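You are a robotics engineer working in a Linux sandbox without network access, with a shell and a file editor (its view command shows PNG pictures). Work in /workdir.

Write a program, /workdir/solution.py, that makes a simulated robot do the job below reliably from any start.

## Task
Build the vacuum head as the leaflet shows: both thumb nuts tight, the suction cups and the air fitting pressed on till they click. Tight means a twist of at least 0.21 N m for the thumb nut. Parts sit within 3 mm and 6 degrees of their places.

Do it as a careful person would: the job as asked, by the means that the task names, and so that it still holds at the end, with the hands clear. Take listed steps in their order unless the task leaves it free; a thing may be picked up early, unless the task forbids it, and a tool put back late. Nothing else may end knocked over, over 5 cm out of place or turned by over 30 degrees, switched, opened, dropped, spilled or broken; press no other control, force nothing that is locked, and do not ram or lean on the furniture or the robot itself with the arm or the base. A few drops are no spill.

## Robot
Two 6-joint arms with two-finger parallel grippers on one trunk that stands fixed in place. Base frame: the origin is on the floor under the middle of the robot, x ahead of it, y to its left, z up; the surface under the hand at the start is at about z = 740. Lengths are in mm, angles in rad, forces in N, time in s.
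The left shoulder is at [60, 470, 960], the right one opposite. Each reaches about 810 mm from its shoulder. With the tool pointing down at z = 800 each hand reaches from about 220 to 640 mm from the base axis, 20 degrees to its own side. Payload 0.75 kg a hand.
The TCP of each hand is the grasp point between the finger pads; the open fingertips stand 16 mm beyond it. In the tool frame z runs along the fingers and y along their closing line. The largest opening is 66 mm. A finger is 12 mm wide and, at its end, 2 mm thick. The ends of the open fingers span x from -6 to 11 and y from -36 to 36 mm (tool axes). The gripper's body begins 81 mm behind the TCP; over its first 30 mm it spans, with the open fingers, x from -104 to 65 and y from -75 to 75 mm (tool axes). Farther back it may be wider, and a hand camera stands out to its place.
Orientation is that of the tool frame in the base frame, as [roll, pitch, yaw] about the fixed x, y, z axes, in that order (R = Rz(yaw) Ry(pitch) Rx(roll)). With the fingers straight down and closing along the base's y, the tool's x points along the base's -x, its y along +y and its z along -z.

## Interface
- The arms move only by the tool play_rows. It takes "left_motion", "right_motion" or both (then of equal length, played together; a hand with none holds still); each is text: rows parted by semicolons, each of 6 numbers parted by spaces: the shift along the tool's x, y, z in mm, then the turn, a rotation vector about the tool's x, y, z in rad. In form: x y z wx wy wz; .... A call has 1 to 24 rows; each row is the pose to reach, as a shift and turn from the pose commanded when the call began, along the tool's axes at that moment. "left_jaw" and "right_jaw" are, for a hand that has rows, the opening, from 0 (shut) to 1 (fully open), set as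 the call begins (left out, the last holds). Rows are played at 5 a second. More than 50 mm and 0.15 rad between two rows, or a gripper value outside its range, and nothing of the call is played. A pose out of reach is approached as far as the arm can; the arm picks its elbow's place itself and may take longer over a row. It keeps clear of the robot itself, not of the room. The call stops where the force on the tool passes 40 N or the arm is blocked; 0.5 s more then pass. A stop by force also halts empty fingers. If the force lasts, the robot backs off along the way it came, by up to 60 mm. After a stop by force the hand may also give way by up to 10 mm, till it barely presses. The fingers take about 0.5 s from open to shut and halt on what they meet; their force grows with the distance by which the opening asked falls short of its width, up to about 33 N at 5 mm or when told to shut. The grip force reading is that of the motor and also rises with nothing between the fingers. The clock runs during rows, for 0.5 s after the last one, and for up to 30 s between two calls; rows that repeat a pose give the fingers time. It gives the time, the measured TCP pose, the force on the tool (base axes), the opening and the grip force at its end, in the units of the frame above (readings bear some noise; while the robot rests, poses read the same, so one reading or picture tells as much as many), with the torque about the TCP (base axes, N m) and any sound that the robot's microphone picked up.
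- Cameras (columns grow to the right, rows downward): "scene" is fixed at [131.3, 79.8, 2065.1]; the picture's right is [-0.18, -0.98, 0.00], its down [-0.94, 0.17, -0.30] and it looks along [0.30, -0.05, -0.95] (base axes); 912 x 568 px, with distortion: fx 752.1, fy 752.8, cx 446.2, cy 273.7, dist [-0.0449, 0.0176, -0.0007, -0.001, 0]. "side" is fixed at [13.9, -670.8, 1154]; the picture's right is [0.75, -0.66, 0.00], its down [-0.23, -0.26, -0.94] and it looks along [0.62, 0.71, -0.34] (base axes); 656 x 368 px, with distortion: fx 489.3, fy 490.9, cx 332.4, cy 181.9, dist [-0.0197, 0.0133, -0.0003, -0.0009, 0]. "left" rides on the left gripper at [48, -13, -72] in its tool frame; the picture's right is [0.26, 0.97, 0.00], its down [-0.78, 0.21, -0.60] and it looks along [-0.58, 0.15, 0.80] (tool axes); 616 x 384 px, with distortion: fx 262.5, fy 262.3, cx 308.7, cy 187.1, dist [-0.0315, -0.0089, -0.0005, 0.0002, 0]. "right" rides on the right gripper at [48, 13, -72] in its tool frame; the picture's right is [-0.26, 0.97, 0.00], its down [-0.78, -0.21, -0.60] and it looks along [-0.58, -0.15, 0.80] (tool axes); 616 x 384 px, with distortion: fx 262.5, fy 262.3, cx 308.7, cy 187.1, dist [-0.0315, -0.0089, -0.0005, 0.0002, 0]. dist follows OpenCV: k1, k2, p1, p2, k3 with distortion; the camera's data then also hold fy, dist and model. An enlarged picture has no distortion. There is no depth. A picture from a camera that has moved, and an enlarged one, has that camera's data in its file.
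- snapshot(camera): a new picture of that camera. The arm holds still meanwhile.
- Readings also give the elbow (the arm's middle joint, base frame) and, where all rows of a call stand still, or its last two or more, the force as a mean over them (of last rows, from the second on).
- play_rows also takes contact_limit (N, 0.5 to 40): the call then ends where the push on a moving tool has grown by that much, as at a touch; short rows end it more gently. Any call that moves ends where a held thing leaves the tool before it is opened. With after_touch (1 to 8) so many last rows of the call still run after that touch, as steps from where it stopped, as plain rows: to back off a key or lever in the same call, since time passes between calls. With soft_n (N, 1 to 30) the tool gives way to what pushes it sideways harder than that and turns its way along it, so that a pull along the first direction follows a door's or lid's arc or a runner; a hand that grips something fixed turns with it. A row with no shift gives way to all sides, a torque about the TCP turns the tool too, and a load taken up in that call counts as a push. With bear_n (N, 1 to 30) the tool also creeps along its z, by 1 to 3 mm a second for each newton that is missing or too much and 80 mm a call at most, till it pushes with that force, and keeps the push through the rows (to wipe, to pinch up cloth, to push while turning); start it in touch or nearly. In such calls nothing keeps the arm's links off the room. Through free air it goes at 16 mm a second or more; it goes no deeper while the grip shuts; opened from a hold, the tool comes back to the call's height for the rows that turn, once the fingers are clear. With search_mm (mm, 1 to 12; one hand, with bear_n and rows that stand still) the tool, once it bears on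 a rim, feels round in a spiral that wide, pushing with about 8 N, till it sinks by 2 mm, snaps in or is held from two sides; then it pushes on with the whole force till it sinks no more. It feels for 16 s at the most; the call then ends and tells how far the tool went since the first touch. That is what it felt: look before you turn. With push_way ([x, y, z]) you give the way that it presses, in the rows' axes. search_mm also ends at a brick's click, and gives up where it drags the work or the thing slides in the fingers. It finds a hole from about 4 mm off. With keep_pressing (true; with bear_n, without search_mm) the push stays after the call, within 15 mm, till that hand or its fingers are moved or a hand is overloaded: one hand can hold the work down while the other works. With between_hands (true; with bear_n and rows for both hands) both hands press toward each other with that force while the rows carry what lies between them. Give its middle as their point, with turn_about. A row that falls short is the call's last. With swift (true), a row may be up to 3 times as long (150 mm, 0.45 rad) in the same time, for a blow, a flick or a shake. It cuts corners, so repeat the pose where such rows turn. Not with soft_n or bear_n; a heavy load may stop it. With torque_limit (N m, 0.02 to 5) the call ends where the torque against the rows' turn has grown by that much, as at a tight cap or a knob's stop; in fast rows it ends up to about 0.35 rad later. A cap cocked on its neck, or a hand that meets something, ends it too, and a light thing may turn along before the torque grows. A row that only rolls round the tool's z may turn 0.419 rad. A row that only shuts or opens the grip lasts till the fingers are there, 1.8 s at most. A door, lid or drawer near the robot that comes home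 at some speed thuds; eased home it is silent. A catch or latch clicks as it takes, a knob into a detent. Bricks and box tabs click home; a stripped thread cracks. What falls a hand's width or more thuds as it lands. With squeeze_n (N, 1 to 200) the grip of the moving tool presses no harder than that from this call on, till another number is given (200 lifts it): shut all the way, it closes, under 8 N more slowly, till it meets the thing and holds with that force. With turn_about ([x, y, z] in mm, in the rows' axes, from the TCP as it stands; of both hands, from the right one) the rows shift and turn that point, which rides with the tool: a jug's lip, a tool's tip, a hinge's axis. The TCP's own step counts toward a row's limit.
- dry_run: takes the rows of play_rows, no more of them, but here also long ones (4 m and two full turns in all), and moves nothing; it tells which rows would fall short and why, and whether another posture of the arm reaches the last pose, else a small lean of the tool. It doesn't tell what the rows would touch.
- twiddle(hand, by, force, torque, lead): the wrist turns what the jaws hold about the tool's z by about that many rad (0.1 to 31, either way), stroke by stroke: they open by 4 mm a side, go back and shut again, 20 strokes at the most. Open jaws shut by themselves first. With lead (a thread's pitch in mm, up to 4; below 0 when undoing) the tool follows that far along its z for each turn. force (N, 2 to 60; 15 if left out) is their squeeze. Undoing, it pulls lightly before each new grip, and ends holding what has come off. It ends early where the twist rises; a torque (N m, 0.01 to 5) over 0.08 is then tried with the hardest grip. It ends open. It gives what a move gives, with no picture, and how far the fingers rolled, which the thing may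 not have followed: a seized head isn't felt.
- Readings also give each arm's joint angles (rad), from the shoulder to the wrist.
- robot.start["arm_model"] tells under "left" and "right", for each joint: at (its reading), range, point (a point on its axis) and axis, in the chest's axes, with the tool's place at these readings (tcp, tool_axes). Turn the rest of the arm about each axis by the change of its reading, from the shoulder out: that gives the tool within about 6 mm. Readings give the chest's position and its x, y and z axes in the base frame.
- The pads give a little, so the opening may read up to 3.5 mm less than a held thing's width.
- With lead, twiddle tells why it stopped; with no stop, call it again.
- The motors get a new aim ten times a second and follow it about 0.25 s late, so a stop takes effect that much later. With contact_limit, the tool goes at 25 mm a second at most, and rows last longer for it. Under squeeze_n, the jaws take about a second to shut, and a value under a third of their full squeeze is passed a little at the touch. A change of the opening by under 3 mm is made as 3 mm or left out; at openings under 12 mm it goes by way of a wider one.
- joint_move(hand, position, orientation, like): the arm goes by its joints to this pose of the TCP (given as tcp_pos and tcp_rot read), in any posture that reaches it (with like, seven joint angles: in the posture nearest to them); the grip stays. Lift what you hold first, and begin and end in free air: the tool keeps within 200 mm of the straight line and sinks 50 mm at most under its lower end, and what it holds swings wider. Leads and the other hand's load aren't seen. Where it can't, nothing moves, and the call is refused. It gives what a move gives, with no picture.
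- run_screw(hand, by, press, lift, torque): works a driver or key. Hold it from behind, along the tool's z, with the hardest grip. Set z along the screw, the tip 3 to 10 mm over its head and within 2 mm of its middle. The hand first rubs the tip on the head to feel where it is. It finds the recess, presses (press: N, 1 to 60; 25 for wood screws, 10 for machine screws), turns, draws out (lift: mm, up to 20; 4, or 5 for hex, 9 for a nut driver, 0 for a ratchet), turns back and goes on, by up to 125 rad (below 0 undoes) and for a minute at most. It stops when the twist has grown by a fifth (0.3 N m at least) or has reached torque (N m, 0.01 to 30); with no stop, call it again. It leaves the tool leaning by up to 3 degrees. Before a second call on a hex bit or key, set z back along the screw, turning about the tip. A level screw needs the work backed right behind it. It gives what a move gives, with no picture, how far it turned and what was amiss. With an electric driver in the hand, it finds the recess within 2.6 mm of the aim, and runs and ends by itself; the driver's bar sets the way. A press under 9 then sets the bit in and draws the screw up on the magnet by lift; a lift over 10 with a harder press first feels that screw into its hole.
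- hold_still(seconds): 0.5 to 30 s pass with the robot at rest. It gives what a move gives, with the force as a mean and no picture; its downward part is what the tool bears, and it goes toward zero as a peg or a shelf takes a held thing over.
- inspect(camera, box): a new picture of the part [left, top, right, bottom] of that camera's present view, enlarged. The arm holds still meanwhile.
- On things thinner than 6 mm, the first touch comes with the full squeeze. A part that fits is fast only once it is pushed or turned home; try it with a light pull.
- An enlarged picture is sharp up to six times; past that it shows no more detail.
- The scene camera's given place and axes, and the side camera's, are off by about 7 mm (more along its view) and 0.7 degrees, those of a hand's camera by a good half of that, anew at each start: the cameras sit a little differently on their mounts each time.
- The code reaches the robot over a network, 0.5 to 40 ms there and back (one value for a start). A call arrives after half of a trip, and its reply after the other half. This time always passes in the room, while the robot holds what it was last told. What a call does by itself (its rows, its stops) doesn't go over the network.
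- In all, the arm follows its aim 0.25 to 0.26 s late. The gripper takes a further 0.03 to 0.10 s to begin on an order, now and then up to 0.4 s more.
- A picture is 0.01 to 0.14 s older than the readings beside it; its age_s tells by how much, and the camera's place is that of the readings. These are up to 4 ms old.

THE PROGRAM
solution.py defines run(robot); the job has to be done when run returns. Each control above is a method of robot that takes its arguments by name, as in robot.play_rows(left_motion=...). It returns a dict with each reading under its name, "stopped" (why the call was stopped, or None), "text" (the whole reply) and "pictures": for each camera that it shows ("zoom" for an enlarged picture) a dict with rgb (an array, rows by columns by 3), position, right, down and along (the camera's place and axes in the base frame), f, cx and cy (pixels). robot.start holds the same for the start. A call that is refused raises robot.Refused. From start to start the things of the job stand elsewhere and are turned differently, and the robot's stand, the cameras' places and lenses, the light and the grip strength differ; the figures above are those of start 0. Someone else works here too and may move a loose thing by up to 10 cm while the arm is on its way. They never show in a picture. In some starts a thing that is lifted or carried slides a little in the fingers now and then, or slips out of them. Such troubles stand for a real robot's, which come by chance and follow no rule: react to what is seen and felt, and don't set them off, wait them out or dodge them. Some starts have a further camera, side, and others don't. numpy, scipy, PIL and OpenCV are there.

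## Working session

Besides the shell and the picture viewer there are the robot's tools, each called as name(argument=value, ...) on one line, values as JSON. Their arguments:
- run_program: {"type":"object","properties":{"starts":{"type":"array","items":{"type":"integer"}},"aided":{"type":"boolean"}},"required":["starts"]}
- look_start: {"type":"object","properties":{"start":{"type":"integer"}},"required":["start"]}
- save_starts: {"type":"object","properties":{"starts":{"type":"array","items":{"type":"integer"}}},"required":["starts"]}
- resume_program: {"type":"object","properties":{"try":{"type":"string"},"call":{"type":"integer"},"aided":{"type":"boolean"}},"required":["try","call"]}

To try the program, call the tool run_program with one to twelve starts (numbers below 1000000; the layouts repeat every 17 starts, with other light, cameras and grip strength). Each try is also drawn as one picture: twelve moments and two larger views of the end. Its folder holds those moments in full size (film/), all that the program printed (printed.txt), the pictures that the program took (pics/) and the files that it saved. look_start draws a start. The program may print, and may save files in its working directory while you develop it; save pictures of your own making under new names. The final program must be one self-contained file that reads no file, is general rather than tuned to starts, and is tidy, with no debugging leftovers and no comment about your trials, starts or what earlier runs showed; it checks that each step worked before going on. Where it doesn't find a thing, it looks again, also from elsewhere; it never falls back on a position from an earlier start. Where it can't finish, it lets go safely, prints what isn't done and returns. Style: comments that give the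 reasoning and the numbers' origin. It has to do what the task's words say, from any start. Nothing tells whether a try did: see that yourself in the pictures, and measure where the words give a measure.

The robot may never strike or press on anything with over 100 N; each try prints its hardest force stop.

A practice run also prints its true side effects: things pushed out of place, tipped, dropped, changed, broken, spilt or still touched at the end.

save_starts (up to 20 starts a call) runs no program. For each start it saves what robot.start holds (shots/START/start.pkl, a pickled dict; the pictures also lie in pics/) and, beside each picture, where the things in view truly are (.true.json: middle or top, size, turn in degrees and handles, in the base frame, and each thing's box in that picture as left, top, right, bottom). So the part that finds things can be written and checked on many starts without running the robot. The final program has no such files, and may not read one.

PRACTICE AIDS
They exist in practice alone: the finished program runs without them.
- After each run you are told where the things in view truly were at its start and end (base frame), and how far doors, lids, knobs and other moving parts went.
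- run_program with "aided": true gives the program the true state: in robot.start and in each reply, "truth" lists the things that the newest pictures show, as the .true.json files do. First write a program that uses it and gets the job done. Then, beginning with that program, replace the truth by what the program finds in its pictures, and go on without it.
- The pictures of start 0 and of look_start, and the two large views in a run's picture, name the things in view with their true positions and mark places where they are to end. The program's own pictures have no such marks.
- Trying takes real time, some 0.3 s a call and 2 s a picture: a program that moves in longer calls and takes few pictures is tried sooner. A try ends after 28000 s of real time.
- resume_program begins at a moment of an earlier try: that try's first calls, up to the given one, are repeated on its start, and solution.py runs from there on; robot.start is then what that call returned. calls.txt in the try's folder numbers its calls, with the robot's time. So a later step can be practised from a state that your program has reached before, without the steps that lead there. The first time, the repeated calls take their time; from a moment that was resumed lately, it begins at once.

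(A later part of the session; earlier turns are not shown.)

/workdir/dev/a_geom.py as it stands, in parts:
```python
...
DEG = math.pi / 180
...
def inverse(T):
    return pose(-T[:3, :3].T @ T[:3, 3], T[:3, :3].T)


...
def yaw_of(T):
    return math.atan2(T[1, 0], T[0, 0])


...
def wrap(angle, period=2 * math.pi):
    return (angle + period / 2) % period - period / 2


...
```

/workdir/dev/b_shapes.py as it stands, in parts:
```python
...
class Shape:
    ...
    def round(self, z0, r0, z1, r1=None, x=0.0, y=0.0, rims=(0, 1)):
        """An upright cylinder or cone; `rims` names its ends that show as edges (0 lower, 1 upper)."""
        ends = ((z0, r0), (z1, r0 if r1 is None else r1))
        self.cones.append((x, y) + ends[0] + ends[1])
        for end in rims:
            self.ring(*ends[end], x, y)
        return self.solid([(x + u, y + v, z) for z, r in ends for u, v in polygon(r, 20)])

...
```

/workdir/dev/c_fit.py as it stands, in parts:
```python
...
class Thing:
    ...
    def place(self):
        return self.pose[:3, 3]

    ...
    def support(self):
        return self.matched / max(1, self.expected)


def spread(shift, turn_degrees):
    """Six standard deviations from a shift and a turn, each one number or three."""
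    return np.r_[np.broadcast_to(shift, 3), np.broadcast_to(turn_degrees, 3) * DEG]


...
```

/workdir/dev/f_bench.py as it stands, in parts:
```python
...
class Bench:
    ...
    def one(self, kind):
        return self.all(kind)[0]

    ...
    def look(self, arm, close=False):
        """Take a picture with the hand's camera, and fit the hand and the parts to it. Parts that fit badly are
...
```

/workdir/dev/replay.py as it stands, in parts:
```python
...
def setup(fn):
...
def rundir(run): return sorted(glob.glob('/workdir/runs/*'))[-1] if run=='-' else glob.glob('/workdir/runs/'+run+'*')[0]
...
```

```bash
cd /workdir && grep -E "probe|peck|seen" runs/020_start3/printed.txt | cut -c1-150 | head -12;  python3 dev/replay.py 020 19 25 33 34
```

```text
probe 36 [ 31.67   0.92 -23.09] [-3.9 -0.9  0.8]
probe 4 [  0.64  -0.06 -19.48] [0.1 0.5 1.5]
probe -28 [-31.33   1.09 -21.48] [ 0.6 -0.6  1.1]
   before peck: t 179 lift 48.1 (rim 46) err [ 0.05  0.29 -0.09] tilt 0.3 [-1.7  2.1 -1.4] 43.7
   pecked: t 180 lift 48.0 (rim 46) err [-0.24  0.64 -0.1 ] tilt 0.3 [-3.9  7.2  8.5] 43.7
   seen: t 180 lift 48.0 (rim 46) err [-0.34  0.39 -0.02] tilt 0.4 [-3.9  7.2  8.5] 43.7
   before peck: t 188 lift 49.5 (rim 46) err [ 0.34 -0.19 -0.07] tilt 0.3 [ 0.3 -1.6 -1.7] 43.7
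   pecked: t 188 lift 48.2 (rim 46) err [ 0.26  1.47 -0.15] tilt 0.2 [-1.5  3.7  4.8] 43.7
   seen: t 188 lift 48.1 (rim 46) err [0.97 1.45 0.01] tilt 0.3 [-1.5  3.7  4.8] 43.7
   before peck: t 192 lift 48.9 (rim 46) err [-0.46  0.03  0.18] tilt 0.5 [-1.7  1.1 -1.5] 43.7
   pecked: t 193 lift 47.8 (rim 46) err [-1.07  1.17  0.3 ] tilt 0.8 [-1.   4.1  6.7] 43.7
   seen: t 193 lift 47.6 (rim 46) err [-0.59  0.55  0.32] tilt 0.5 [-1.   4.1  6.7] 43.7
19 True 0.2s [0.11 0.36 1.81] [0.09 0.23 0.11] fl0.87/98 bl0.99/631 ke0.92/34 ho0.87/149 nu0.73/27 pl0.82/37 pl0.84/31 pl0.85/23 (array([ 4.96, -0.18, 26.6 ]), array([-7.39, -0.04]))
25 True 0.1s [-0.14 -0.01 -0.1 ] [-0.02  0.07 -0.01] fl0.84/254 bl1.00/588 (array([ 5.1 , -0.01, 26.51]), array([-7.95, -0.14]))
33 True 0.1s [ 0.03 -0.   -0.26] [-0.05  0.01  0.01] fl0.86/264 bl1.00/592 (array([ 5.51, -0.03, 26.56]), array([-9.22, -0.09]))
34 True 0.2s [-0.14  0.07  0.23] [ 0.04  0.03 -0.01] fl0.84/250 bl0.99/593 nu0.93/14 (array([ 5.63, -0.03, 26.58]), array([-9.62, -0.06]))
```

View /workdir/m1.png

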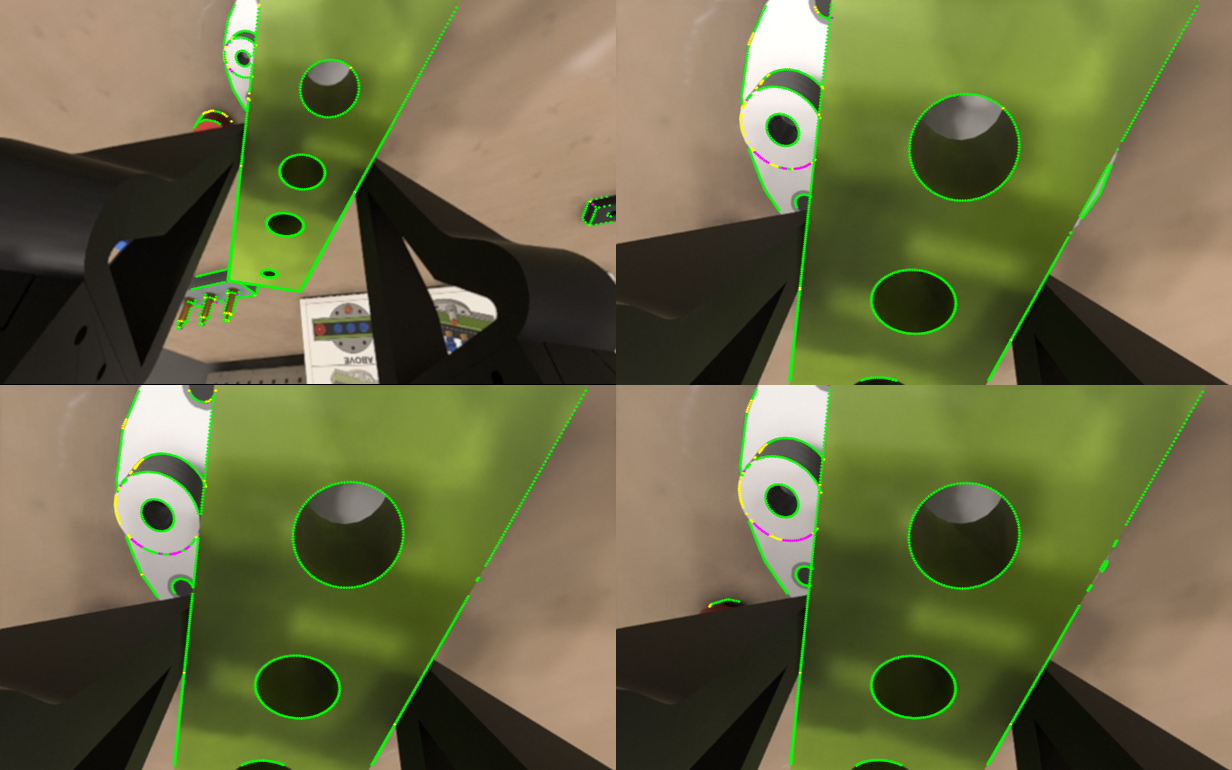

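```bash
cd /workdir && cat > dev/t16.py <<'E'
import sys; sys.path.insert(0,'/workdir/dev')
from replay import *
def rel(B,A):
    T=inverse(B.one('flange').pose)@A.held.pose; return np.r_[T[:3,3]-[0,0,12],wrap(yaw_of(T),math.pi)/DEG]
for run,ns in(('020',(19,20,21,22,25,33,34,38)),('019',(11,12,13,14,15,16))):
  for n in ns:
    B,A,pre=setup(f'{rundir(run)}/L{n:03d}.pkl')
    if not A.held: continue
    B.look(A,pre['close']); a=rel(B,A); z=A.tool[2,3]
    B,A,pre=setup(f'{rundir(run)}/L{n:03d}.pkl'); A.tool[2,3]=z-2; A._d=spread((2,2,.01),A._d[3]/DEG); B.look(A,pre['close']); F=B.one('flange')
    print(run,n,a,rel(B,A),F.support.__round__(2),F.place[:2],A.held.place,pre['doubt'][0].round(1))
E
python3 dev/t16.py
```

```text
020 19 [ 0.5  -0.59 78.16  0.15] [ 0.87 -1.38 76.16  0.19] 0.86 [350.73   3.38] [350.46   1.77 828.16] 2.9
020 20 [ 0.24  0.67 57.1  -0.05] [ 1.15  0.33 55.1  -0.42] 0.74 [349.71   2.58] [350.79   2.07 807.1 ] 0.8
020 21 [ 0.16 -0.25 48.12  0.09] [ 0.86 -0.54 46.11  0.05] 0.73 [350.2    2.68] [350.48   1.71 798.11] 0.6
020 22 [ 0.51 -0.06 48.05  0.02] [ 1.23 -0.4  46.05 -0.  ] 0.74 [350.37   2.6 ] [351.02   1.48 798.05] 0.4
020 25 [ 0.23 -1.73 48.1  -0.01] [ 0.84 -2.07 46.1   0.12] 0.7 [349.88   2.32] [349.13   0.21 798.1 ] 0.5
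020 33 [-1.01  0.26 46.98  0.1 ] [-0.24 -0.06 44.98  0.09] 0.79 [349.64   2.28] [349.42   2.39 796.98] 0.5
020 34 [ 2.22 -1.2  48.06 -0.01] [ 2.94 -1.57 46.06  0.02] 0.73 [349.74   2.04] [350.9   -1.08 798.06] 0.5
020 38 [ 1.43  1.74 54.77  0.04] [ 2.27  1.33 52.77 -0.03] 0.79 [349.48   2.71] [352.07   2.21 804.77] 0.5
019 11 [-1.12  1.2  55.71  0.15] [-0.36  0.86 53.7  -0.03] 0.76 [348.03   2.96] [348.31   3.85 805.7 ] 0.8
019 12 [-0.13 -0.32 47.44 -0.14] [ 0.48 -0.62 45.43 -0.06] 0.73 [348.27   2.48] [348.23   1.69 797.43] 0.7
019 13 [-0.23 -0.03 42.25 -0.01] [ 0.31 -0.31 40.25  0.31] 0.65 [348.27   2.15] [348.29   1.71 792.25] 0.5
019 14 [ 0.17 -0.27 19.56 -0.15] [ 1.14 -0.67 17.56 -0.29] 0.56 [348.33   2.65] [348.76   1.41 769.56] 0.8
019 15 [-0.67 -0.03  1.45  0.11] [-0.4  -0.17 -0.54  0.1 ] 0.49 [348.76   2.58] [348.35   2.71 751.46] 0.7
```

```bash
cd /workdir && ls dev && wc -l dev/*.py && cat dev/mk.sh && cat dev/a_geom.py dev/b_shapes.py
```

```text
a_geom.py
an1.py
b_shapes.py
c_fit.py
d_find.py
dbg.py
e_arm.py
exp0.py
f_bench.py
g_hand.py
h_site.py
i_fit.py
kin0.py
mk.sh
mounts.pkl
refine.py
replay.py
show.py
t1.py
t10.py
t12.py
t13.py
t14.py
t15.py
t16.py
t2.py
t3.py
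t4.py
t5.py
t6.py
t7.py
t8.py
t9.py
views.pkl
vu.py
x1.py
x2.py
   108 dev/a_geom.py
     9 dev/an1.py
   149 dev/b_shapes.py
   182 dev/c_fit.py
   140 dev/d_find.py
    47 dev/dbg.py
   265 dev/e_arm.py
    33 dev/exp0.py
   217 dev/f_bench.py
   152 dev/g_hand.py
    48 dev/h_site.py
   115 dev/i_fit.py
    30 dev/kin0.py
    54 dev/refine.py
    26 dev/replay.py
     6 dev/show.py
    14 dev/t1.py
    24 dev/t10.py
    15 dev/t12.py
    10 dev/t13.py
     5 dev/t14.py
     6 dev/t15.py
    11 dev/t16.py
    18 dev/t2.py
    22 dev/t3.py
    15 dev/t4.py
    21 dev/t5.py
    26 dev/t6.py
    42 dev/t7.py
    15 dev/t8.py
    11 dev/t9.py
    44 dev/vu.py
    73 dev/x1.py
    58 dev/x2.py
  2011 total
#!/bin/bash
# usage: mk.sh file...   (library + given files -> solution.py)
cd /workdir/dev; cat a_geom.py b_shapes.py c_fit.py d_find.py e_arm.py f_bench.py "$@" > ../solution.py; python3 -m py_compile ../solution.py
import math

import cv2
import numpy as np
from scipy.ndimage import gaussian_filter1d
from scipy.spatial import ConvexHull, cKDTree
from scipy.spatial.transform import Rotation

# ---------------------------------------------------------------- geometry
# Poses are 4x4 matrices, lengths mm, angles rad unless a name says degrees.

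TABLE_Z = 740.0
DEG = math.pi / 180
UP = np.array([0.0, 0.0, 1.0])


def rot(vector):
    return cv2.Rodrigues(np.asarray(vector, float))[0]


def rot_vector(matrix):
    return Rotation.from_matrix(matrix).as_rotvec()


def pose(place=(0, 0, 0), turn=None):
    out = np.eye(4)
    out[:3, 3] = place
    if turn is not None:
        out[:3, :3] = turn
    return out


def flat_pose(x, y, z, yaw=0.0):
    return pose((x, y, z), rot((0, 0, yaw)))


def inverse(T):
    return pose(-T[:3, :3].T @ T[:3, 3], T[:3, :3].T)


def apply(T, points):
    return np.asarray(points, float) @ T[:3, :3].T + T[:3, 3]


def difference(A, B):
    """Shift and rotation vector, in base axes, that take pose B to pose A."""
    return np.r_[A[:3, 3] - B[:3, 3], rot_vector(A[:3, :3] @ B[:3, :3].T)]


def nudged(T, step):
    """T shifted by step[:3] and turned about its own origin by step[3:] (base axes)."""
    return pose(T[:3, 3] + step[:3], rot(step[3:]) @ T[:3, :3])


def shifted(T, x=0.0, y=0.0, z=0.0):
    return pose(T[:3, 3] + (x, y, z), T[:3, :3])


def yaw_of(T):
    return math.atan2(T[1, 0], T[0, 0])


def tilt_of(T):
    return math.acos(min(1.0, max(-1.0, T[2, 2])))


def wrap(angle, period=2 * math.pi):
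    return (angle + period / 2) % period - period / 2


def norm(vector):
    return float(np.linalg.norm(vector))


def skew(v):
    return np.array([[0, -v[2], v[1]], [v[2], 0, -v[0]], [-v[1], v[0], 0]])


def grid(xs, ys, zs):
    return np.stack(np.meshgrid(xs, ys, zs), -1).reshape(-1, 3).astype(float)


class Picture:
    """An undistorted picture with its pinhole camera; `pose` is the camera's as the robot gives it."""

    def __init__(self, data):
        rgb = np.ascontiguousarray(data["rgb"])
        self.K = np.array([[data["f"], 0, data["cx"]], [0, data.get("fy", data["f"]), data["cy"]], [0, 0, 1.0]])
        if data.get("dist") is not None:
            size = rgb.shape[1::-1]
            maps = cv2.initUndistortRectifyMap(self.K, np.asarray(data["dist"], float), None, self.K, size, cv2.CV_32FC1)
            rgb = cv2.remap(rgb, *maps, cv2.INTER_CUBIC, borderMode=cv2.BORDER_REPLICATE)
        self.rgb = rgb.astype(np.float32)
        self.height, self.width = rgb.shape[:2]
        self.f = float(data["f"])
        axes = np.array([data["right"], data["down"], data["along"]], float).T
        self.pose = pose(data["position"], Rotation.from_matrix(axes).as_matrix())

    def project(self, in_camera):
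        depth = np.maximum(in_camera[..., 2:], 1.0)
        return in_camera[..., :2] / depth * np.diag(self.K)[:2] + self.K[:2, 2]

    def rays(self, pixels):
        flat = (np.asarray(pixels, float) - self.K[:2, 2]) / np.diag(self.K)[:2]
        return np.concatenate([flat, np.ones(flat.shape[:-1] + (1,))], -1)

    def inside(self, pixels, margin=0):
        return ((pixels >= margin) & (pixels <= (self.width - 1 - margin, self.height - 1 - margin))).all(-1)


# ---------------------------------------------------------------- shapes
# Each shape has its origin in the middle of its foot, x along its length, z up.
# The dimensions are measured on enlarged pictures of the parts.

class Shape:
    """Convex solids, which hide what is behind them, and the edges that a picture shows."""

    def __init__(self, colour=None):
        self.colour = colour
        self.solids, self.lines, self.arcs, self.cones = [], [], [], []

    def solid(self, corners):
        corners = np.asarray(corners, float)
        self.solids.append((corners, np.unique(ConvexHull(corners).equations.round(5), axis=0)))
        everything = np.vstack([c for c, _ in self.solids])
        self.low, self.high = everything.min(0), everything.max(0)
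        self.middle = (self.low + self.high) / 2
        self.radius = float(np.hypot(*everything[:, :2].T).max())
        return self

    def prism(self, outline, z0, z1, upright_edges=True):
        for (x, y), (u, v) in zip(outline, np.roll(outline, 1, 0)):
            self.lines += [((x, y, z), (u, v, z)) for z in (z0, z1)]
            if upright_edges:
                self.lines.append(((x, y, z0), (x, y, z1)))
        return self.solid([(x, y, z) for x, y in outline for z in (z0, z1)])

    def slab(self, length, width, height):
        return self.prism(np.array([(1, 1), (-1, 1), (-1, -1), (1, -1)]) * (length / 2, width / 2), 0, height)

    def round(self, z0, r0, z1, r1=None, x=0.0, y=0.0, rims=(0, 1)):
        """An upright cylinder or cone; `rims` names its ends that show as edges (0 lower, 1 upper)."""
        ends = ((z0, r0), (z1, r0 if r1 is None else r1))
        self.cones.append((x, y) + ends[0] + ends[1])
        for end in rims:
            self.ring(*ends[end], x, y)
        return self.solid([(x + u, y + v, z) for z, r in ends for u, v in polygon(r, 20)])

    def ring(self, z, r, x=0.0, y=0.0, start=0.0, end=2 * math.pi):
        self.arcs.append((x, y, z, r, start, end))
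        return self

    def edges(self, eye, spacing):
        """Points along all edges and outlines as seen from `eye`, their tangents and their edge's number."""
        lines = list(self.lines)
        for x, y, z0, r0, z1, r1 in self.cones:
            cosine = (r0 + (r1 - r0) / (z1 - z0) * (eye[2] - z0)) / max(math.hypot(eye[0] - x, eye[1] - y), 1e-6)
            if abs(cosine) < 1:
                for side in (-1, 1):
                    a = math.atan2(eye[1] - y, eye[0] - x) + side * math.acos(cosine)
                    lines.append([(x + r * math.cos(a), y + r * math.sin(a), z) for z, r in ((z0, r0), (z1, r1))])
        curves = []
        for a, b in np.array(lines, float).reshape(-1, 2, 3):
            count = max(1, round(norm(b - a) / spacing))
            curves.append((a + np.outer((np.arange(count) + 0.5) / count, b - a), np.tile((b - a) / norm(b - a), (count, 1))))
        for x, y, z, r, start, end in self.arcs:
            count = max(6, round(r * (end - start) / spacing))
            a = start + (np.arange(count) + 0.5) / count * (end - start)
            curves.append((np.c_[x + r * np.cos(a), y + r * np.sin(a), 0 * a + z], np.c_[-np.sin(a), np.cos(a), 0 * a]))
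        numbers = np.concatenate([np.full(len(p), i) for i, (p, _) in enumerate(curves)])
        return np.vstack([p for p, _ in curves]), np.vstack([t for _, t in curves]), numbers

    def hides(self, points, eye, grow):
        """Which points lie behind or inside the shape, grown by `grow`, as seen from `eye`."""
        hidden = np.zeros(len(points), bool)
        sight = eye - points
        along = np.clip(((self.middle - points) * sight).sum(1) / (sight ** 2).sum(1), 0, 1)
        near = np.linalg.norm(points + along[:, None] * sight - self.middle, axis=1) < norm(self.high - self.middle) + 2
        for _, planes in self.solids:
            start = points[near] @ planes[:, :3].T + planes[:, 3] - grow
            slope = sight[near] @ planes[:, :3].T + 1e-12
            crossing = -start / slope
            enters = np.where(slope < 0, crossing, 0).max(1, initial=0)
            leaves = np.where(slope > 0, crossing, 1).min(1, initial=1)
            hidden[near] |= enters < leaves
        return hidden


def polygon(radius, sides):
    a = np.arange(sides) * 2 * math.pi / sides
    return radius * np.c_[np.cos(a), np.sin(a)]


STUDS = (-78.0, 78.0)                # along the flange
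GUIDES = (-32.0, 0.0, 32.0)          # the plungers' holes, along the block
SOCKETS = (-63.0, -21.0, 21.0, 63.0)  # along the holder: three plungers, then the fitting
BOSS_Y, BOSS_TOP = -41.0, 26.0
FLANGE_TOP, STUD_TOP = 12.0, 58.0
BLOCK_HEIGHT, KEEPER_HEIGHT, NUT_HEIGHT = 24.0, 10.0, 16.0
PLUNGER_HEIGHT, NIPPLE = 58.0, 8.0
SPIGOT = 12.0                        # the fitting's thin end


def flange_shape():
    """A bar across a 24-sided disc; of each, only the edges outside the other show."""
    shape, disc = Shape("pale").slab(192, 50, FLANGE_TOP), polygon(56, 24)
    shape.solid([(x, y, z) for x, y in disc for z in (0, FLANGE_TOP)])
    shape.lines = [(a, b) for a, b in shape.lines if a[0] == b[0]]
    side = np.vstack([(96, 25), (50, 25), disc[2:11], (-50, 25), (-96, 25)])
    for a, b in zip(side, side[1:]):
        shape.lines += [((*a * sign, z), (*b * sign, z)) for z in (0, FLANGE_TOP) for sign in (-1, 1)]
    for degrees in (50, 90, 130, 230, 310):
        shape.ring(FLANGE_TOP + 0.4, 3.5, 45.6 * math.cos(degrees * DEG), 45.6 * math.sin(degrees * DEG))
    for x in STUDS:
        shape.round(FLANGE_TOP, 4, STUD_TOP - 2.5, x=x, rims=(0,)).round(STUD_TOP - 2.5, 4, STUD_TOP, 3.0, x=x, rims=(1,))
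    return shape.round(FLANGE_TOP, 11, BOSS_TOP, y=BOSS_Y).ring(BOSS_TOP, 4.3, y=BOSS_Y)


def plate_shape(colour, width, height, guide_radius):
    shape = Shape(colour).slab(188, width, height)
    for x in STUDS:
        shape.ring(height, 4.5, x)
    for x in GUIDES:
        shape.ring(height, guide_radius, x)
    return shape


SHAPES = {
    "flange": flange_shape(),
    "block": plate_shape("green", 44, BLOCK_HEIGHT, 8.3),
    "keeper": plate_shape("dark", 30, KEEPER_HEIGHT, 6.5),
    "holder": Shape("grey").slab(170, 50, 20),
    "plunger": Shape("brass").round(0, 8, 23.5).round(23.5, 6, 48.5, rims=()).round(48.5, 6, 50, 4.8, rims=(1,))
    .round(50, 3.5, 56.5, rims=()).round(56.5, 3.5, PLUNGER_HEIGHT, 2.4, rims=(1,)),
    "nut": Shape("red").prism(polygon(14, 12), 2, NUT_HEIGHT, False).round(2, 13.7, NUT_HEIGHT, rims=())
    .ring(NUT_HEIGHT, 4.4),
    "cup": Shape("blue").round(0, 8, 10, rims=(0,)).round(10, 8, 13.3, 11, rims=(1,)).round(13.3, 11, 17, 6.5, rims=())
    .round(17, 6.5, 23, 11, rims=(1,)),
    "fitting": Shape().round(0, 4, SPIGOT, rims=(0,)).round(SPIGOT, 8, 32).round(33.5, 7.5, 37).ring(37, 3),
}


def finger_shape(side):
    """One finger in the tool frame with the jaws shut (side -1 or 1), measured in the hand pictures.
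    Its three straight edges near the tip show where the camera sits on its mount."""
    shape = Shape()
    mirror = np.array([1, side, 1])
    tip = np.array([(0.2, 0, 15.8), (10, 0, 15.8), (0.2, 2, 15.8), (10, 2, 15.8)])
    shape.solid(np.vstack([tip, [(19.6, 4.5, -32), (19.6, 23, -32), (-27, 7.5, -60), (-27, 35, -60)]]) * mirror)
    shape.solid(np.array([(x, y, z) for y in (6, 32) for x, z in
                          ((14, -26), (23, -33), (27, -40), (26, -47), (-5, -75), (-27, -60))]) * mirror)
    shape.lines = [(a * mirror, b * mirror) for a, b in np.array(
        [(tip[0], tip[1]), (tip[0], (-16.3, 4.5, -30)), (tip[3], (15.6, 14.2, -12))])]
    return shape


FINGERS = {side: finger_shape(side) for side in (-1, 1)}
```

```bash
cd /workdir && cat dev/c_fit.py
```

```text
# ---------------------------------------------------------------- fitting shapes to a picture

class Thing:
    """Something with a pose: a part, a finger, a camera."""

    def __init__(self, kind, T, shape=None):
        self.kind, self.pose, self.shape = kind, T, shape or SHAPES.get(kind)
        self.expected = self.matched = 0  # edge points that the last picture should show, and did

    @property
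    def place(self):
        return self.pose[:3, 3]

    @property
    def support(self):
        return self.matched / max(1, self.expected)


def spread(shift, turn_degrees):
    """Six standard deviations from a shift and a turn, each one number or three."""
    return np.r_[np.broadcast_to(shift, 3), np.broadcast_to(turn_degrees, 3) * DEG]


class Tie:
    """What is known before the picture: `thing` lies at `offset` from `base` (None: the base frame),
    within `sigma` in the axes of `base`."""

    def __init__(self, thing, base, sigma, offset=None):
        self.thing, self.base, self.sigma = thing, base, sigma
        if offset is None:
            offset = inverse(base.pose) @ thing.pose if base else thing.pose.copy()
        self.offset = offset


class Edges:
    """The edge points of the things that a camera should see, and the edges that its picture has near them."""

    def __init__(self, picture, camera, things, screens, spacing):
        self.picture, self.camera, self.things = picture, camera, things
        eye = camera.place
        parts = []
        for i, thing in enumerate(things):
            step = spacing * max(norm(apply(thing.pose, thing.shape.middle) - eye) - 20, 40) / picture.f
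            points, tangents, numbers = thing.shape.edges(apply(inverse(thing.pose), eye), step)
            parts.append((points, tangents, numbers + 1000 * i, np.full(len(points), i)))
        self.points, self.tangents, self.curve, self.owner = (np.concatenate(p) for p in zip(*parts))
        self.project()
        self.keep(picture.inside(self.pixels, 4) & (self.depth > 20))
        hidden = np.zeros(len(self.points), bool)
        for thing, grow in [(t, -0.25) for t in things] + [(t, 0.6) for t in screens]:
            back = inverse(thing.pose)
            hidden |= thing.shape.hides(apply(back, self.world), apply(back, eye), grow)
        self.keep(~hidden)
        # Two edges side by side within 2.5 px blur into one that belongs to neither.
        a, b = cKDTree(self.pixels).query_pairs(2.5, output_type="ndarray").T
        offset = self.pixels[a] - self.pixels[b]
        across = np.abs((offset * self.normals[a]).sum(1))
        twin = (self.curve[a] != self.curve[b]) & (np.abs((self.normals[a] * self.normals[b]).sum(1)) > 0.9) & (across > 0.5)
        self.keep(~np.isin(np.arange(len(self.points)), np.r_[a[twin], b[twin]]))

    def keep(self, chosen):
        for name in ("points", "tangents", "curve", "owner", "world", "pixels", "normals", "depth"):
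            setattr(self, name, getattr(self, name)[chosen])

    def project(self):
        poses = np.array([t.pose for t in self.things])[self.owner]
        self.world = np.einsum("nij,nj->ni", poses[:, :3, :3], self.points) + poses[:, :3, 3]
        back = inverse(self.camera.pose)
        seen = apply(back, self.world)
        self.depth, self.pixels = seen[:, 2], self.picture.project(seen)
        ahead = self.picture.project(apply(back, self.world + 0.01 * np.einsum("nij,nj->ni", poses[:, :3, :3], self.tangents)))
        along = (ahead - self.pixels) / (np.linalg.norm(ahead - self.pixels, axis=1, keepdims=True) + 1e-9)
        self.normals = np.c_[-along[:, 1], along[:, 0]]

    def search(self, reach):
        """Across each edge point, find the colour step that is both strong and near."""
        t = np.arange(-reach - 3, reach + 3.01, 0.5)
        across = self.pixels[:, None] + t[:, None] * self.normals[:, None]
        along = np.c_[self.normals[:, 1], -self.normals[:, 0]][:, None]
        profile = sum(cv2.remap(self.picture.rgb, (across + s * along).astype(np.float32), None, cv2.INTER_LINEAR,
                                borderMode=cv2.BORDER_REPLICATE) for s in (-1.2, 0, 1.2)) / 3
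        slope = np.linalg.norm(gaussian_filter1d(profile, 1.6, axis=1, order=1), axis=2) * 2
        strength = slope / (gaussian_filter1d(profile.mean(2), 3, axis=1) + 60)
        peak = (slope > np.roll(slope, 1, 1)) & (slope >= np.roll(slope, -1, 1)) & (np.abs(t) <= reach)
        score = np.where(peak & (slope > 4), np.sqrt(strength) * np.exp(-(t / reach) ** 2), 0)
        rows, best = np.arange(len(score)), score.argmax(1)
        before, at, after = (slope[rows, np.clip(best + k, 0, len(t) - 1)] for k in (-1, 0, 1))
        fine = t[best] + 0.25 * (before - after) / np.minimum(before - 2 * at + after, -1e-6)
        self.found = self.pixels + fine[:, None] * self.normals
        self.trust = np.where(score.max(1) > 0, np.clip(strength[rows, best] / 0.08, 0.1, 1), 0)

    def misses(self):
        return ((self.found - self.pixels) * self.normals).sum(1)


def pixel_rows(picture, camera, world, normals, origins):
    """How far image points move along `normals` for a nudge of their thing, and for a nudge of the camera."""
    seen = apply(inverse(camera.pose), world)
    scaled = normals * np.diag(picture.K)[:2]
    pull = np.c_[scaled, -(scaled * seen[:, :2]).sum(1) / seen[:, 2]] / seen[:, 2:] @ camera.pose[:3, :3].T
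    return np.c_[pull, np.cross(world - origins, pull)], -np.c_[pull, np.cross(world - camera.place, pull)]


def adjust(picture, camera, ties, owners, world, normals, misses, weights):
    """One Gauss-Newton step on the poses of all tied things. Returns their covariance."""
    free = list(dict.fromkeys(tie.thing for tie in ties))
    at = {thing: slice(6 * i, 6 * i + 6) for i, thing in enumerate(free)}
    rows = np.zeros((len(world), 6 * len(free)))
    for thing, mine in owners:
        own, cameras = pixel_rows(picture, camera, world[mine], normals[mine], thing.place)
        for part, values in ((thing, own), (camera, cameras)):
            if part in at:
                rows[mine, at[part]] = values
    matrix, side = rows.T @ (rows * weights[:, None]), rows.T @ (weights * misses)
    for tie in ties:
        frame = tie.base.pose if tie.base else np.eye(4)
        scale = np.kron(np.eye(2), frame[:3, :3].T) / tie.sigma[:, None]
        block = np.zeros((6, 6 * len(free)))
        block[:, at[tie.thing]] = scale
        if tie.base in at:
            carry = np.eye(6)
            carry[:3, 3:] = -skew(tie.thing.place - tie.base.place)
            block[:, at[tie.base]] = -scale @ carry
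        matrix += block.T @ block
        side += block.T @ scale @ difference(frame @ tie.offset, tie.thing.pose)
    covariance = np.linalg.inv(matrix)
    step = covariance @ side
    for thing in free:
        thing.pose = nudged(thing.pose, step[at[thing]])
        thing.doubt = np.sqrt(np.diag(covariance)[at[thing]])


def fit_edges(picture, camera, things, ties, screens=(), reaches=(6, 4, 2.5, 2)):
    """Move the tied poses till the things' edges lie on the picture's, searching ever closer (px)."""
    for thing in things:
        thing.expected = thing.matched = 0
    for reach in reaches:
        edges = Edges(picture, camera, things, screens, 2.5)
        if len(edges.points) < 10:
            return None
        edges.search(reach)
        owners = [(thing, edges.owner == i) for i, thing in enumerate(things)]
        for _ in range(3):
            # Neighbouring points share their errors (0.5 px of blur, 0.1 mm of shape), hence the factor 2.
            sigma = np.hypot(0.5, 0.1 * picture.f / edges.depth)
            misses = edges.misses()
            weights = edges.trust / (1 + (misses / np.maximum(sigma, 0.3 * reach)) ** 2) ** 2 / (2 * sigma) ** 2
            adjust(picture, camera, ties, owners, edges.world, edges.normals, misses, weights)
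            edges.project()
    good = (edges.trust > 0) & (np.abs(edges.misses()) < 2 * sigma)
    for thing, mine in owners:
        thing.expected, thing.matched = int(mine.sum()), int(good[mine].sum())
    return edges


def hunt(picture, camera, things, screens, pivot, turns, shifts):
    """Try every turn about `pivot` with every shift, and return the displacement of the things that
    lays most of their edges on edges of the same direction in the picture."""
    edges = Edges(picture, camera, things, screens, 2.5)
    if len(edges.points) < 20:
        return np.eye(4)
    edges.keep(np.unique(np.linspace(0, len(edges.points) - 1, 250).astype(int)))
    blur = max(1.1, 0.6 * picture.f / np.median(edges.depth))  # so that steps of 1.5 mm miss nothing
    smooth = cv2.GaussianBlur(picture.rgb, (0, 0), blur)
    down, right = np.gradient(np.log(np.maximum(smooth, 0) + 60), axis=(0, 1))
    total = np.sqrt((down ** 2 + right ** 2).sum(2)) + 1e-6
    strength = np.tanh(total * blur / 0.04) * (total / cv2.dilate(total, np.ones((2 * int(blur) + 3,) * 2))) ** 2
    maps = np.array([strength * (np.linalg.norm(right * math.cos(a) + down * math.sin(a), axis=2) / total) ** 6
                     for a in np.arange(12) * math.pi / 12])
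    maps[:, silhouettes(picture, camera.pose, screens) > 0] = 0.25
    maps = np.pad(maps, ((0, 0), (1, 1), (1, 1)), constant_values=0.25)
    direction = np.round(np.arctan2(edges.normals[:, 1], edges.normals[:, 0]) * 12 / math.pi).astype(int) % 12
    back, best = inverse(camera.pose), (-1, None)
    for turn in turns:
        seen = apply(back, (edges.world - pivot) @ rot(turn).T + pivot) + (shifts @ back[:3, :3].T)[:, None]
        pixels = np.clip(picture.project(seen) + 1.5, 0, (picture.width + 1, picture.height + 1)).astype(int)
        scores = maps[direction, pixels[..., 1], pixels[..., 0]].mean(1) - 0.003 * np.linalg.norm(shifts, axis=1) - 0.1 * norm(turn)
        if scores.max() > best[0]:
            best = scores.max(), pose(pivot + shifts[scores.argmax()], rot(turn)) @ pose(-pivot)
    return best[1]
```

```bash
cd /workdir && cat dev/e_arm.py
```

```text
# ---------------------------------------------------------------- the arms

JOINTS = [0, 1, 3, 4, 5, 6]  # waist, shoulder, elbow, forearm, wrist, roll; the readings' third entry is idle
FULL_OPENING = 66.0
# A joint rests this far past its command under the arm's weight, and trails it by its play
# in the direction of its last move (rad). Both are first guesses, refined after every free move.
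SAG = np.array([0, 0.020, 0.009, 0, 0.005, 0])
PLAY = np.array([0.004, 0.013, 0.007, 0.003, 0.003, 0.005])
STIFFNESS = np.array([43, 265, 227, 10.4, 37, 10.4]) * 1000  # N mm per rad of command beyond the play
READING_ERROR = np.array([0.7, 0.5, 0.8, 2.5, 2.0, 2.0]) * DEG  # typical, of each joint
STRAIGHT_ELBOW = 0.197  # the elbow's reading with the arm stretched


class Trouble(Exception):
    """A step did not work."""


def downward(heading, lean=0.0):
    """The tool pointing down with its camera looking along `heading`, the tip leaning that way by `lean`."""
    return rot((0, 0, heading)) @ rot((0, -lean, 0)) @ np.diag([-1.0, 1.0, -1.0])


def between(A, B, share):
    return nudged(A, share * difference(B, A))


class Arm:
    """Moves the tool to true poses: it allows for what the readings miss, which the pictures
    tell, and for the joints' sag and play, which the readings tell."""

    def __init__(self, robot, side):
        self.robot, self.side = robot, side
        model, chest = robot.start["arm_model"][side], np.array(robot.start["chest position"])
        self.home, self.limits = np.array(model["at"])[JOINTS], np.array(model["range"])[JOINTS]
        self.points, self.axes = np.array(model["point"])[JOINTS] + chest, np.array(model["axis"])[JOINTS]
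        self.axes /= np.linalg.norm(self.axes, axis=1, keepdims=True)
        self.home_pose = pose(model["tcp"] + chest, Rotation.from_matrix(np.array(model["tool_axes"]).T).as_matrix())
        self.shoulder = self.points[1]
        self.offsets, self.shift = np.zeros(6), np.zeros(3)  # true less read: joint angles, then what remains
        self.seen_at = None  # the joint angles at the last picture that bore these out
        self.slack = np.c_[-SAG, PLAY]  # command less reading = slack @ (1, way), for each joint
        self.slack_doubt = np.tile(np.diag([0.008, 0.003]) ** 2, (6, 1, 1))
        self.way = np.zeros(6)  # each joint's last direction
        self.held = None
        self.read(robot.start)
        self.aim = self.q + self.slack[:, 0]  # the commanded joint angles, from which rows count
        self.mount = inverse(self.tool) @ Picture(robot.start["pictures"][side]).pose

    def forward(self, q):
        """The tool's pose at these joint angles, and its Jacobian."""
        T, axes, points = np.eye(4), np.zeros((6, 3)), np.zeros((6, 3))
        for i in range(6):
            axes[i], points[i] = T[:3, :3] @ self.axes[i], apply(T, self.points[i])
            turn = rot(self.axes[i] * (q[i] - self.home[i]))
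            T = T @ pose(self.points[i] - turn @ self.points[i], turn)
        T = T @ self.home_pose
        return T, np.c_[np.cross(axes, T[:3, 3] - points), axes].T

    def backward(self, T, q):
        """The joint angles near q for a pose; None if it is out of reach."""
        for _ in range(25):
            now, jacobian = self.forward(q)
            step = np.linalg.lstsq(jacobian, difference(T, now), rcond=1e-7)[0]
            q = q + step / max(1, np.abs(step).max() / 0.3)
            q[2] = max(q[2], STRAIGHT_ELBOW + 0.05)
            if np.abs(step).max() < 1e-4:
                return q
        return None

    def true_pose(self, q):
        return shifted(self.forward(q + self.offsets)[0], *self.shift)

    def joints_for(self, T, near=None, bend=0.25):
        """The readings at which the tool truly has this pose, with the elbow bent by at least `bend`."""
        wrist = apply(T, (0, 0, -200)) - self.shoulder
        if norm(wrist) > 625:
            return None
        if near is None:
            waist = math.atan2(wrist[1], wrist[0])
            near = np.array([waist, 0.5, 1.2, 0, 1.2, wrap(waist - math.atan2(-T[0, 1], T[1, 1]))])
        q = self.backward(shifted(T, *-self.shift), near + self.offsets)
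        if q is None or q[2] < STRAIGHT_ELBOW + bend or abs(q[3]) > 1.4:
            return None
        q = q - self.offsets
        return q if ((q > self.limits[:, 0] + 0.1) & (q < self.limits[:, 1] - 0.1)).all() else None

    def read(self, reply):
        self.reply = reply
        angles = np.array(reply[self.side + "_joint angles"])[JOINTS]
        read = pose(reply[self.side + "_tcp_pos"], Rotation.from_euler("xyz", reply[self.side + "_tcp_rot"]).as_matrix())
        # The angles come in steps of 1.5 mrad, the pose with 0.3 mm of noise: their mean is better than either.
        from_pose = self.backward(read, angles)
        self.q = angles if from_pose is None else (angles + from_pose) / 2
        self.tool = self.true_pose(self.q)
        self.width, self.force = reply[self.side + "_width"], np.array(reply[self.side + "_force"])

    def correct(self, T):
        """A picture has shown that the tool is truly at T: share the error among its likely sources."""
        scale = np.r_[READING_ERROR, [3.0] * 3]
        for _ in range(3):
            sources = np.c_[self.forward(self.q + self.offsets)[1], np.eye(6)[:, :3]] * scale
            step = scale * np.linalg.lstsq(sources, difference(T, self.tool), rcond=None)[0]
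            self.offsets, self.shift = self.offsets + step[:6], self.shift + step[6:]
            self.tool = self.true_pose(self.q)
        self.seen_at = self.q

    def doubt(self):
        """How well the tool's true pose is known: it fades with the way gone since the last picture."""
        if self.seen_at is None:
            return spread(5, 3)
        gone = min(1.0, np.abs(self.q - self.seen_at) @ (2, 2, 1, 1, 1, 0.5))
        return spread(0.4 + 2.5 * gone, 0.15 + 0.5 * gone)

    def play(self, aims, opening=None, free=True, **options):
        """Command a series of joint angles. In `free` air the outcome tells about sag and play."""
        before = self.q
        if opening is not None:
            options[self.side + "_jaw"] = float(np.clip(opening / FULL_OPENING, 0, 1))
        for first in range(0, len(aims), 24):
            back = inverse(self.forward(self.aim)[0])
            rows = [difference(back @ self.forward(aim)[0], np.eye(4)) for aim in aims[first:first + 24]]
            text = "; ".join(" ".join("%.5f" % value for value in row) for row in rows)
            self.read(self.robot.play_rows(**{self.side + "_motion": text}, **options))
            if self.reply["stopped"]:
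                self.lose_aim()
                return False
            self.aim = aims[first:first + 24][-1]
        if free:
            self.learn(self.q - before)
        return True

    def lose_aim(self):
        """After a stop or a call that steers by itself, the command lies somewhere near the reading."""
        self.aim, self.way = self.q + self.slack[:, 0], np.zeros(6)
        self.slack_doubt[:, 0, 0] += 0.01 ** 2

    def learn(self, moved):
        """A Kalman step for each joint that slid, or should have: its command then lies at the play's edge."""
        self.slack_doubt[:, 0, 0] += (0.001 + 0.01 * min(0.6, np.abs(moved).sum())) ** 2
        for j in range(6):
            row = np.array([1, self.way[j]])
            surprise = self.aim[j] - self.q[j] - self.slack[j] @ row
            if moved[j] * self.way[j] > 0.002 or surprise * self.way[j] > 0:
                gain = self.slack_doubt[j] @ row / (row @ self.slack_doubt[j] @ row + 0.003 ** 2)
                self.slack[j] += gain * surprise
                self.slack_doubt[j] -= np.outer(gain, row @ self.slack_doubt[j])
        self.slack[:, 1] = np.clip(self.slack[:, 1], 0.4 * PLAY, 2 * PLAY)

    def follow(self, path, opening=None, free=True, **options):
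        """Go through a series of readings, each joint's command leading by its play."""
        aims, last = [], self.q
        for q in path:
            self.way = np.where(np.abs(q - last) > 0.001, np.sign(q - last), self.way)
            last = np.where(np.abs(q - last) > 0.001, q, last)
            aims.append(q + self.slack[:, 0] + self.slack[:, 1] * self.way)
        return self.play(self.spaced(aims + aims[-1:]), opening, free, **options)

    def spaced(self, aims):
        """With commands put in between wherever two lie farther apart than rows may."""
        out = []
        for last, aim in zip([self.aim] + aims, aims):
            gap = difference(self.forward(aim)[0], self.forward(last)[0])
            count = int(max(norm(gap[:3]) / 42, norm(gap[3:]) / 0.125)) + 1
            out += [last + (aim - last) * (i + 1) / count for i in range(count)]
        return out

    def line(self, start, q, goal, step):
        gap = difference(goal, start)
        count, path = int(max(norm(gap[:3]) / step, norm(gap[3:]) / 0.1)) + 1, []
        for i in range(count):
            q = self.joints_for(between(start, goal, (i + 1) / count), q, bend=0.1)
            if q is None:
                raise Trouble("the %s arm doesn't reach %s" % (self.side, goal[:3, 3].round()))
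            path.append(q)
        return path

    def move(self, goal, step=15.0, opening=None, free=True, **options):
        """Along a straight line, `step` mm a row."""
        return self.follow(self.line(self.tool, self.q, goal, step), opening, free, **options)

    def swing(self, goal, opening=None):
        """By the joints, between two poses that are high enough; eased at both ends."""
        q = self.joints_for(goal, bend=0.1)
        if q is None:
            raise Trouble("the %s arm doesn't reach %s" % (self.side, goal[:3, 3].round()))
        count = int(max(norm(goal[:3, 3] - self.tool[:3, 3]) / 22, np.abs(q - self.q).max() / 0.09)) + 2
        shares = (1 - np.cos(np.arange(1, count + 1) / count * math.pi)) / 2
        return self.follow([self.q + (q - self.q) * share for share in shares], opening)

    def inch(self, step, point, free=True):
        """Shift `point`, which rides with the tool, by a few millimetres and turn about the upright.
        The waist and the wrist have the least play, so they do the level part. The shoulder's play is
        14 mm of height: it moves only for more than a trifle."""
        jacobian = self.forward(self.q + self.offsets)[1]
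        rows = np.vstack([jacobian[:3] - skew(point - self.tool[:3, 3]) @ jacobian[3:], jacobian[5]])
        rises = step[2] * self.way[1] > 0
        used, counts = ([0, 1, 4, 5], [0, 1, 2, 3]) if abs(step[2]) > (2 if rises else 0.8) else ([0, 4, 5], [0, 1, 3])
        change = np.zeros(6)
        change[used] = np.linalg.solve(rows[np.ix_(counts, used)], step[counts])
        active = np.abs(change) > (0.0005, 0, 0, 0, 0.0015, 0.003)
        # On turning back only 3/4 of the play is crossed at once, as overshooting would cost another turn.
        crossed = np.where(change * self.way < 0, 0.75, 1.0)
        self.way = np.where(active, np.sign(change), self.way)
        aim = np.where(active, self.q + change + self.slack[:, 0] + self.slack[:, 1] * self.way * crossed, self.aim)
        aim[2], self.way[2] = self.q[2] + self.slack[2, 0], 0
        return self.play(self.spaced([aim]), free=free)

    def settle(self, goal, point, across=1.0, height=2.0, turn=0.6 * DEG, tries=6):
        """Inch the tool till `point` (tool frame) lies where it does at `goal`."""
        for _ in range(tries):
            error = np.r_[apply(goal, point) - apply(self.tool, point), difference(goal, self.tool)[5]]
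            if norm(error[:2]) < across and abs(error[2]) < height and abs(error[3]) < turn:
                return True
            self.inch(error, apply(self.tool, point))
        return False

    def haul(self, goal):
        """Move against friction. Sideways the arm gives 10 mm for each newton, so what it trails is added on."""
        self.move(goal, step=6, free=False)
        q = self.line(self.tool, self.q, goal, 50)[-1]
        for _ in range(3):
            if self.reply["stopped"] or norm(goal[:2, 3] - self.tool[:2, 3]) < 3:
                break
            self.play(self.spaced([self.aim + (q - self.q) * share for share in (0.2, 0.4, 0.6, 0.8, 0.8)]), free=False)

    def press(self, goal, point, newtons):
        """Command `goal` and, on top of it, what the joints will yield under a downward push at `point`
        (tool frame). So the push is upright, where a plainly deeper command would drag inward and tip the tool."""
        q = self.line(self.tool, self.q, goal, 50)[-1]
        T, jacobian = self.forward(q + self.offsets)
        force = -UP * newtons
        yields = jacobian.T @ np.r_[force, np.cross(T[:3, :3] @ point, force)] / STIFFNESS
        self.way = np.clip((q - self.q + yields) / 0.003, -1, 1)
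        aim = q + yields + self.slack[:, 0] + self.slack[:, 1] * self.way
        return self.play(self.spaced([self.aim + (aim - self.aim) * share for share in (0.25, 0.5, 0.75, 1, 1)]), free=False)

    def relax(self):
        """Bring the command back to where the tool is, so that nothing springs when the fingers open."""
        middle, play = self.q + self.slack[:, 0], self.slack[:, 1]
        self.play(self.spaced([np.clip(self.aim, middle - 0.7 * play, middle + 0.7 * play)]), free=False)

    def jaws(self, opening, **options):
        self.play([self.aim] * 4, opening, free=False, **options)

    def roll(self, angle, step=0.4, **options):
        """Turn the last joint alone. Returns whether the whole turn was made."""
        count = math.ceil(abs(angle) / step)
        text = "; ".join("0 0 0 0 0 %.4f" % (angle * min(1, (i + 1) / count)) for i in range(count + 1))
        sense = np.sign(self.axes[5] @ self.home_pose[:3, 2])
        self.read(self.robot.play_rows(**{self.side + "_motion": text}, **options))
        self.way[5] = np.sign(angle) * sense
        self.aim = self.aim + np.eye(6)[5] * angle * sense
        if self.reply["stopped"]:
            self.lose_aim()
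        return not self.reply["stopped"]

    def twist(self):
        """The torque with which the tool screws in, N m."""
        return -float(np.array(self.reply[self.side + "_ft_torque"]) @ self.tool[:3, 2])

    def steer(self, count, **options):
        """A call of rows that stand still, in which the robot steers by itself."""
        self.read(self.robot.play_rows(**{self.side + "_motion": "; ".join(["0 0 0 0 0 0"] * count)}, **options))
```

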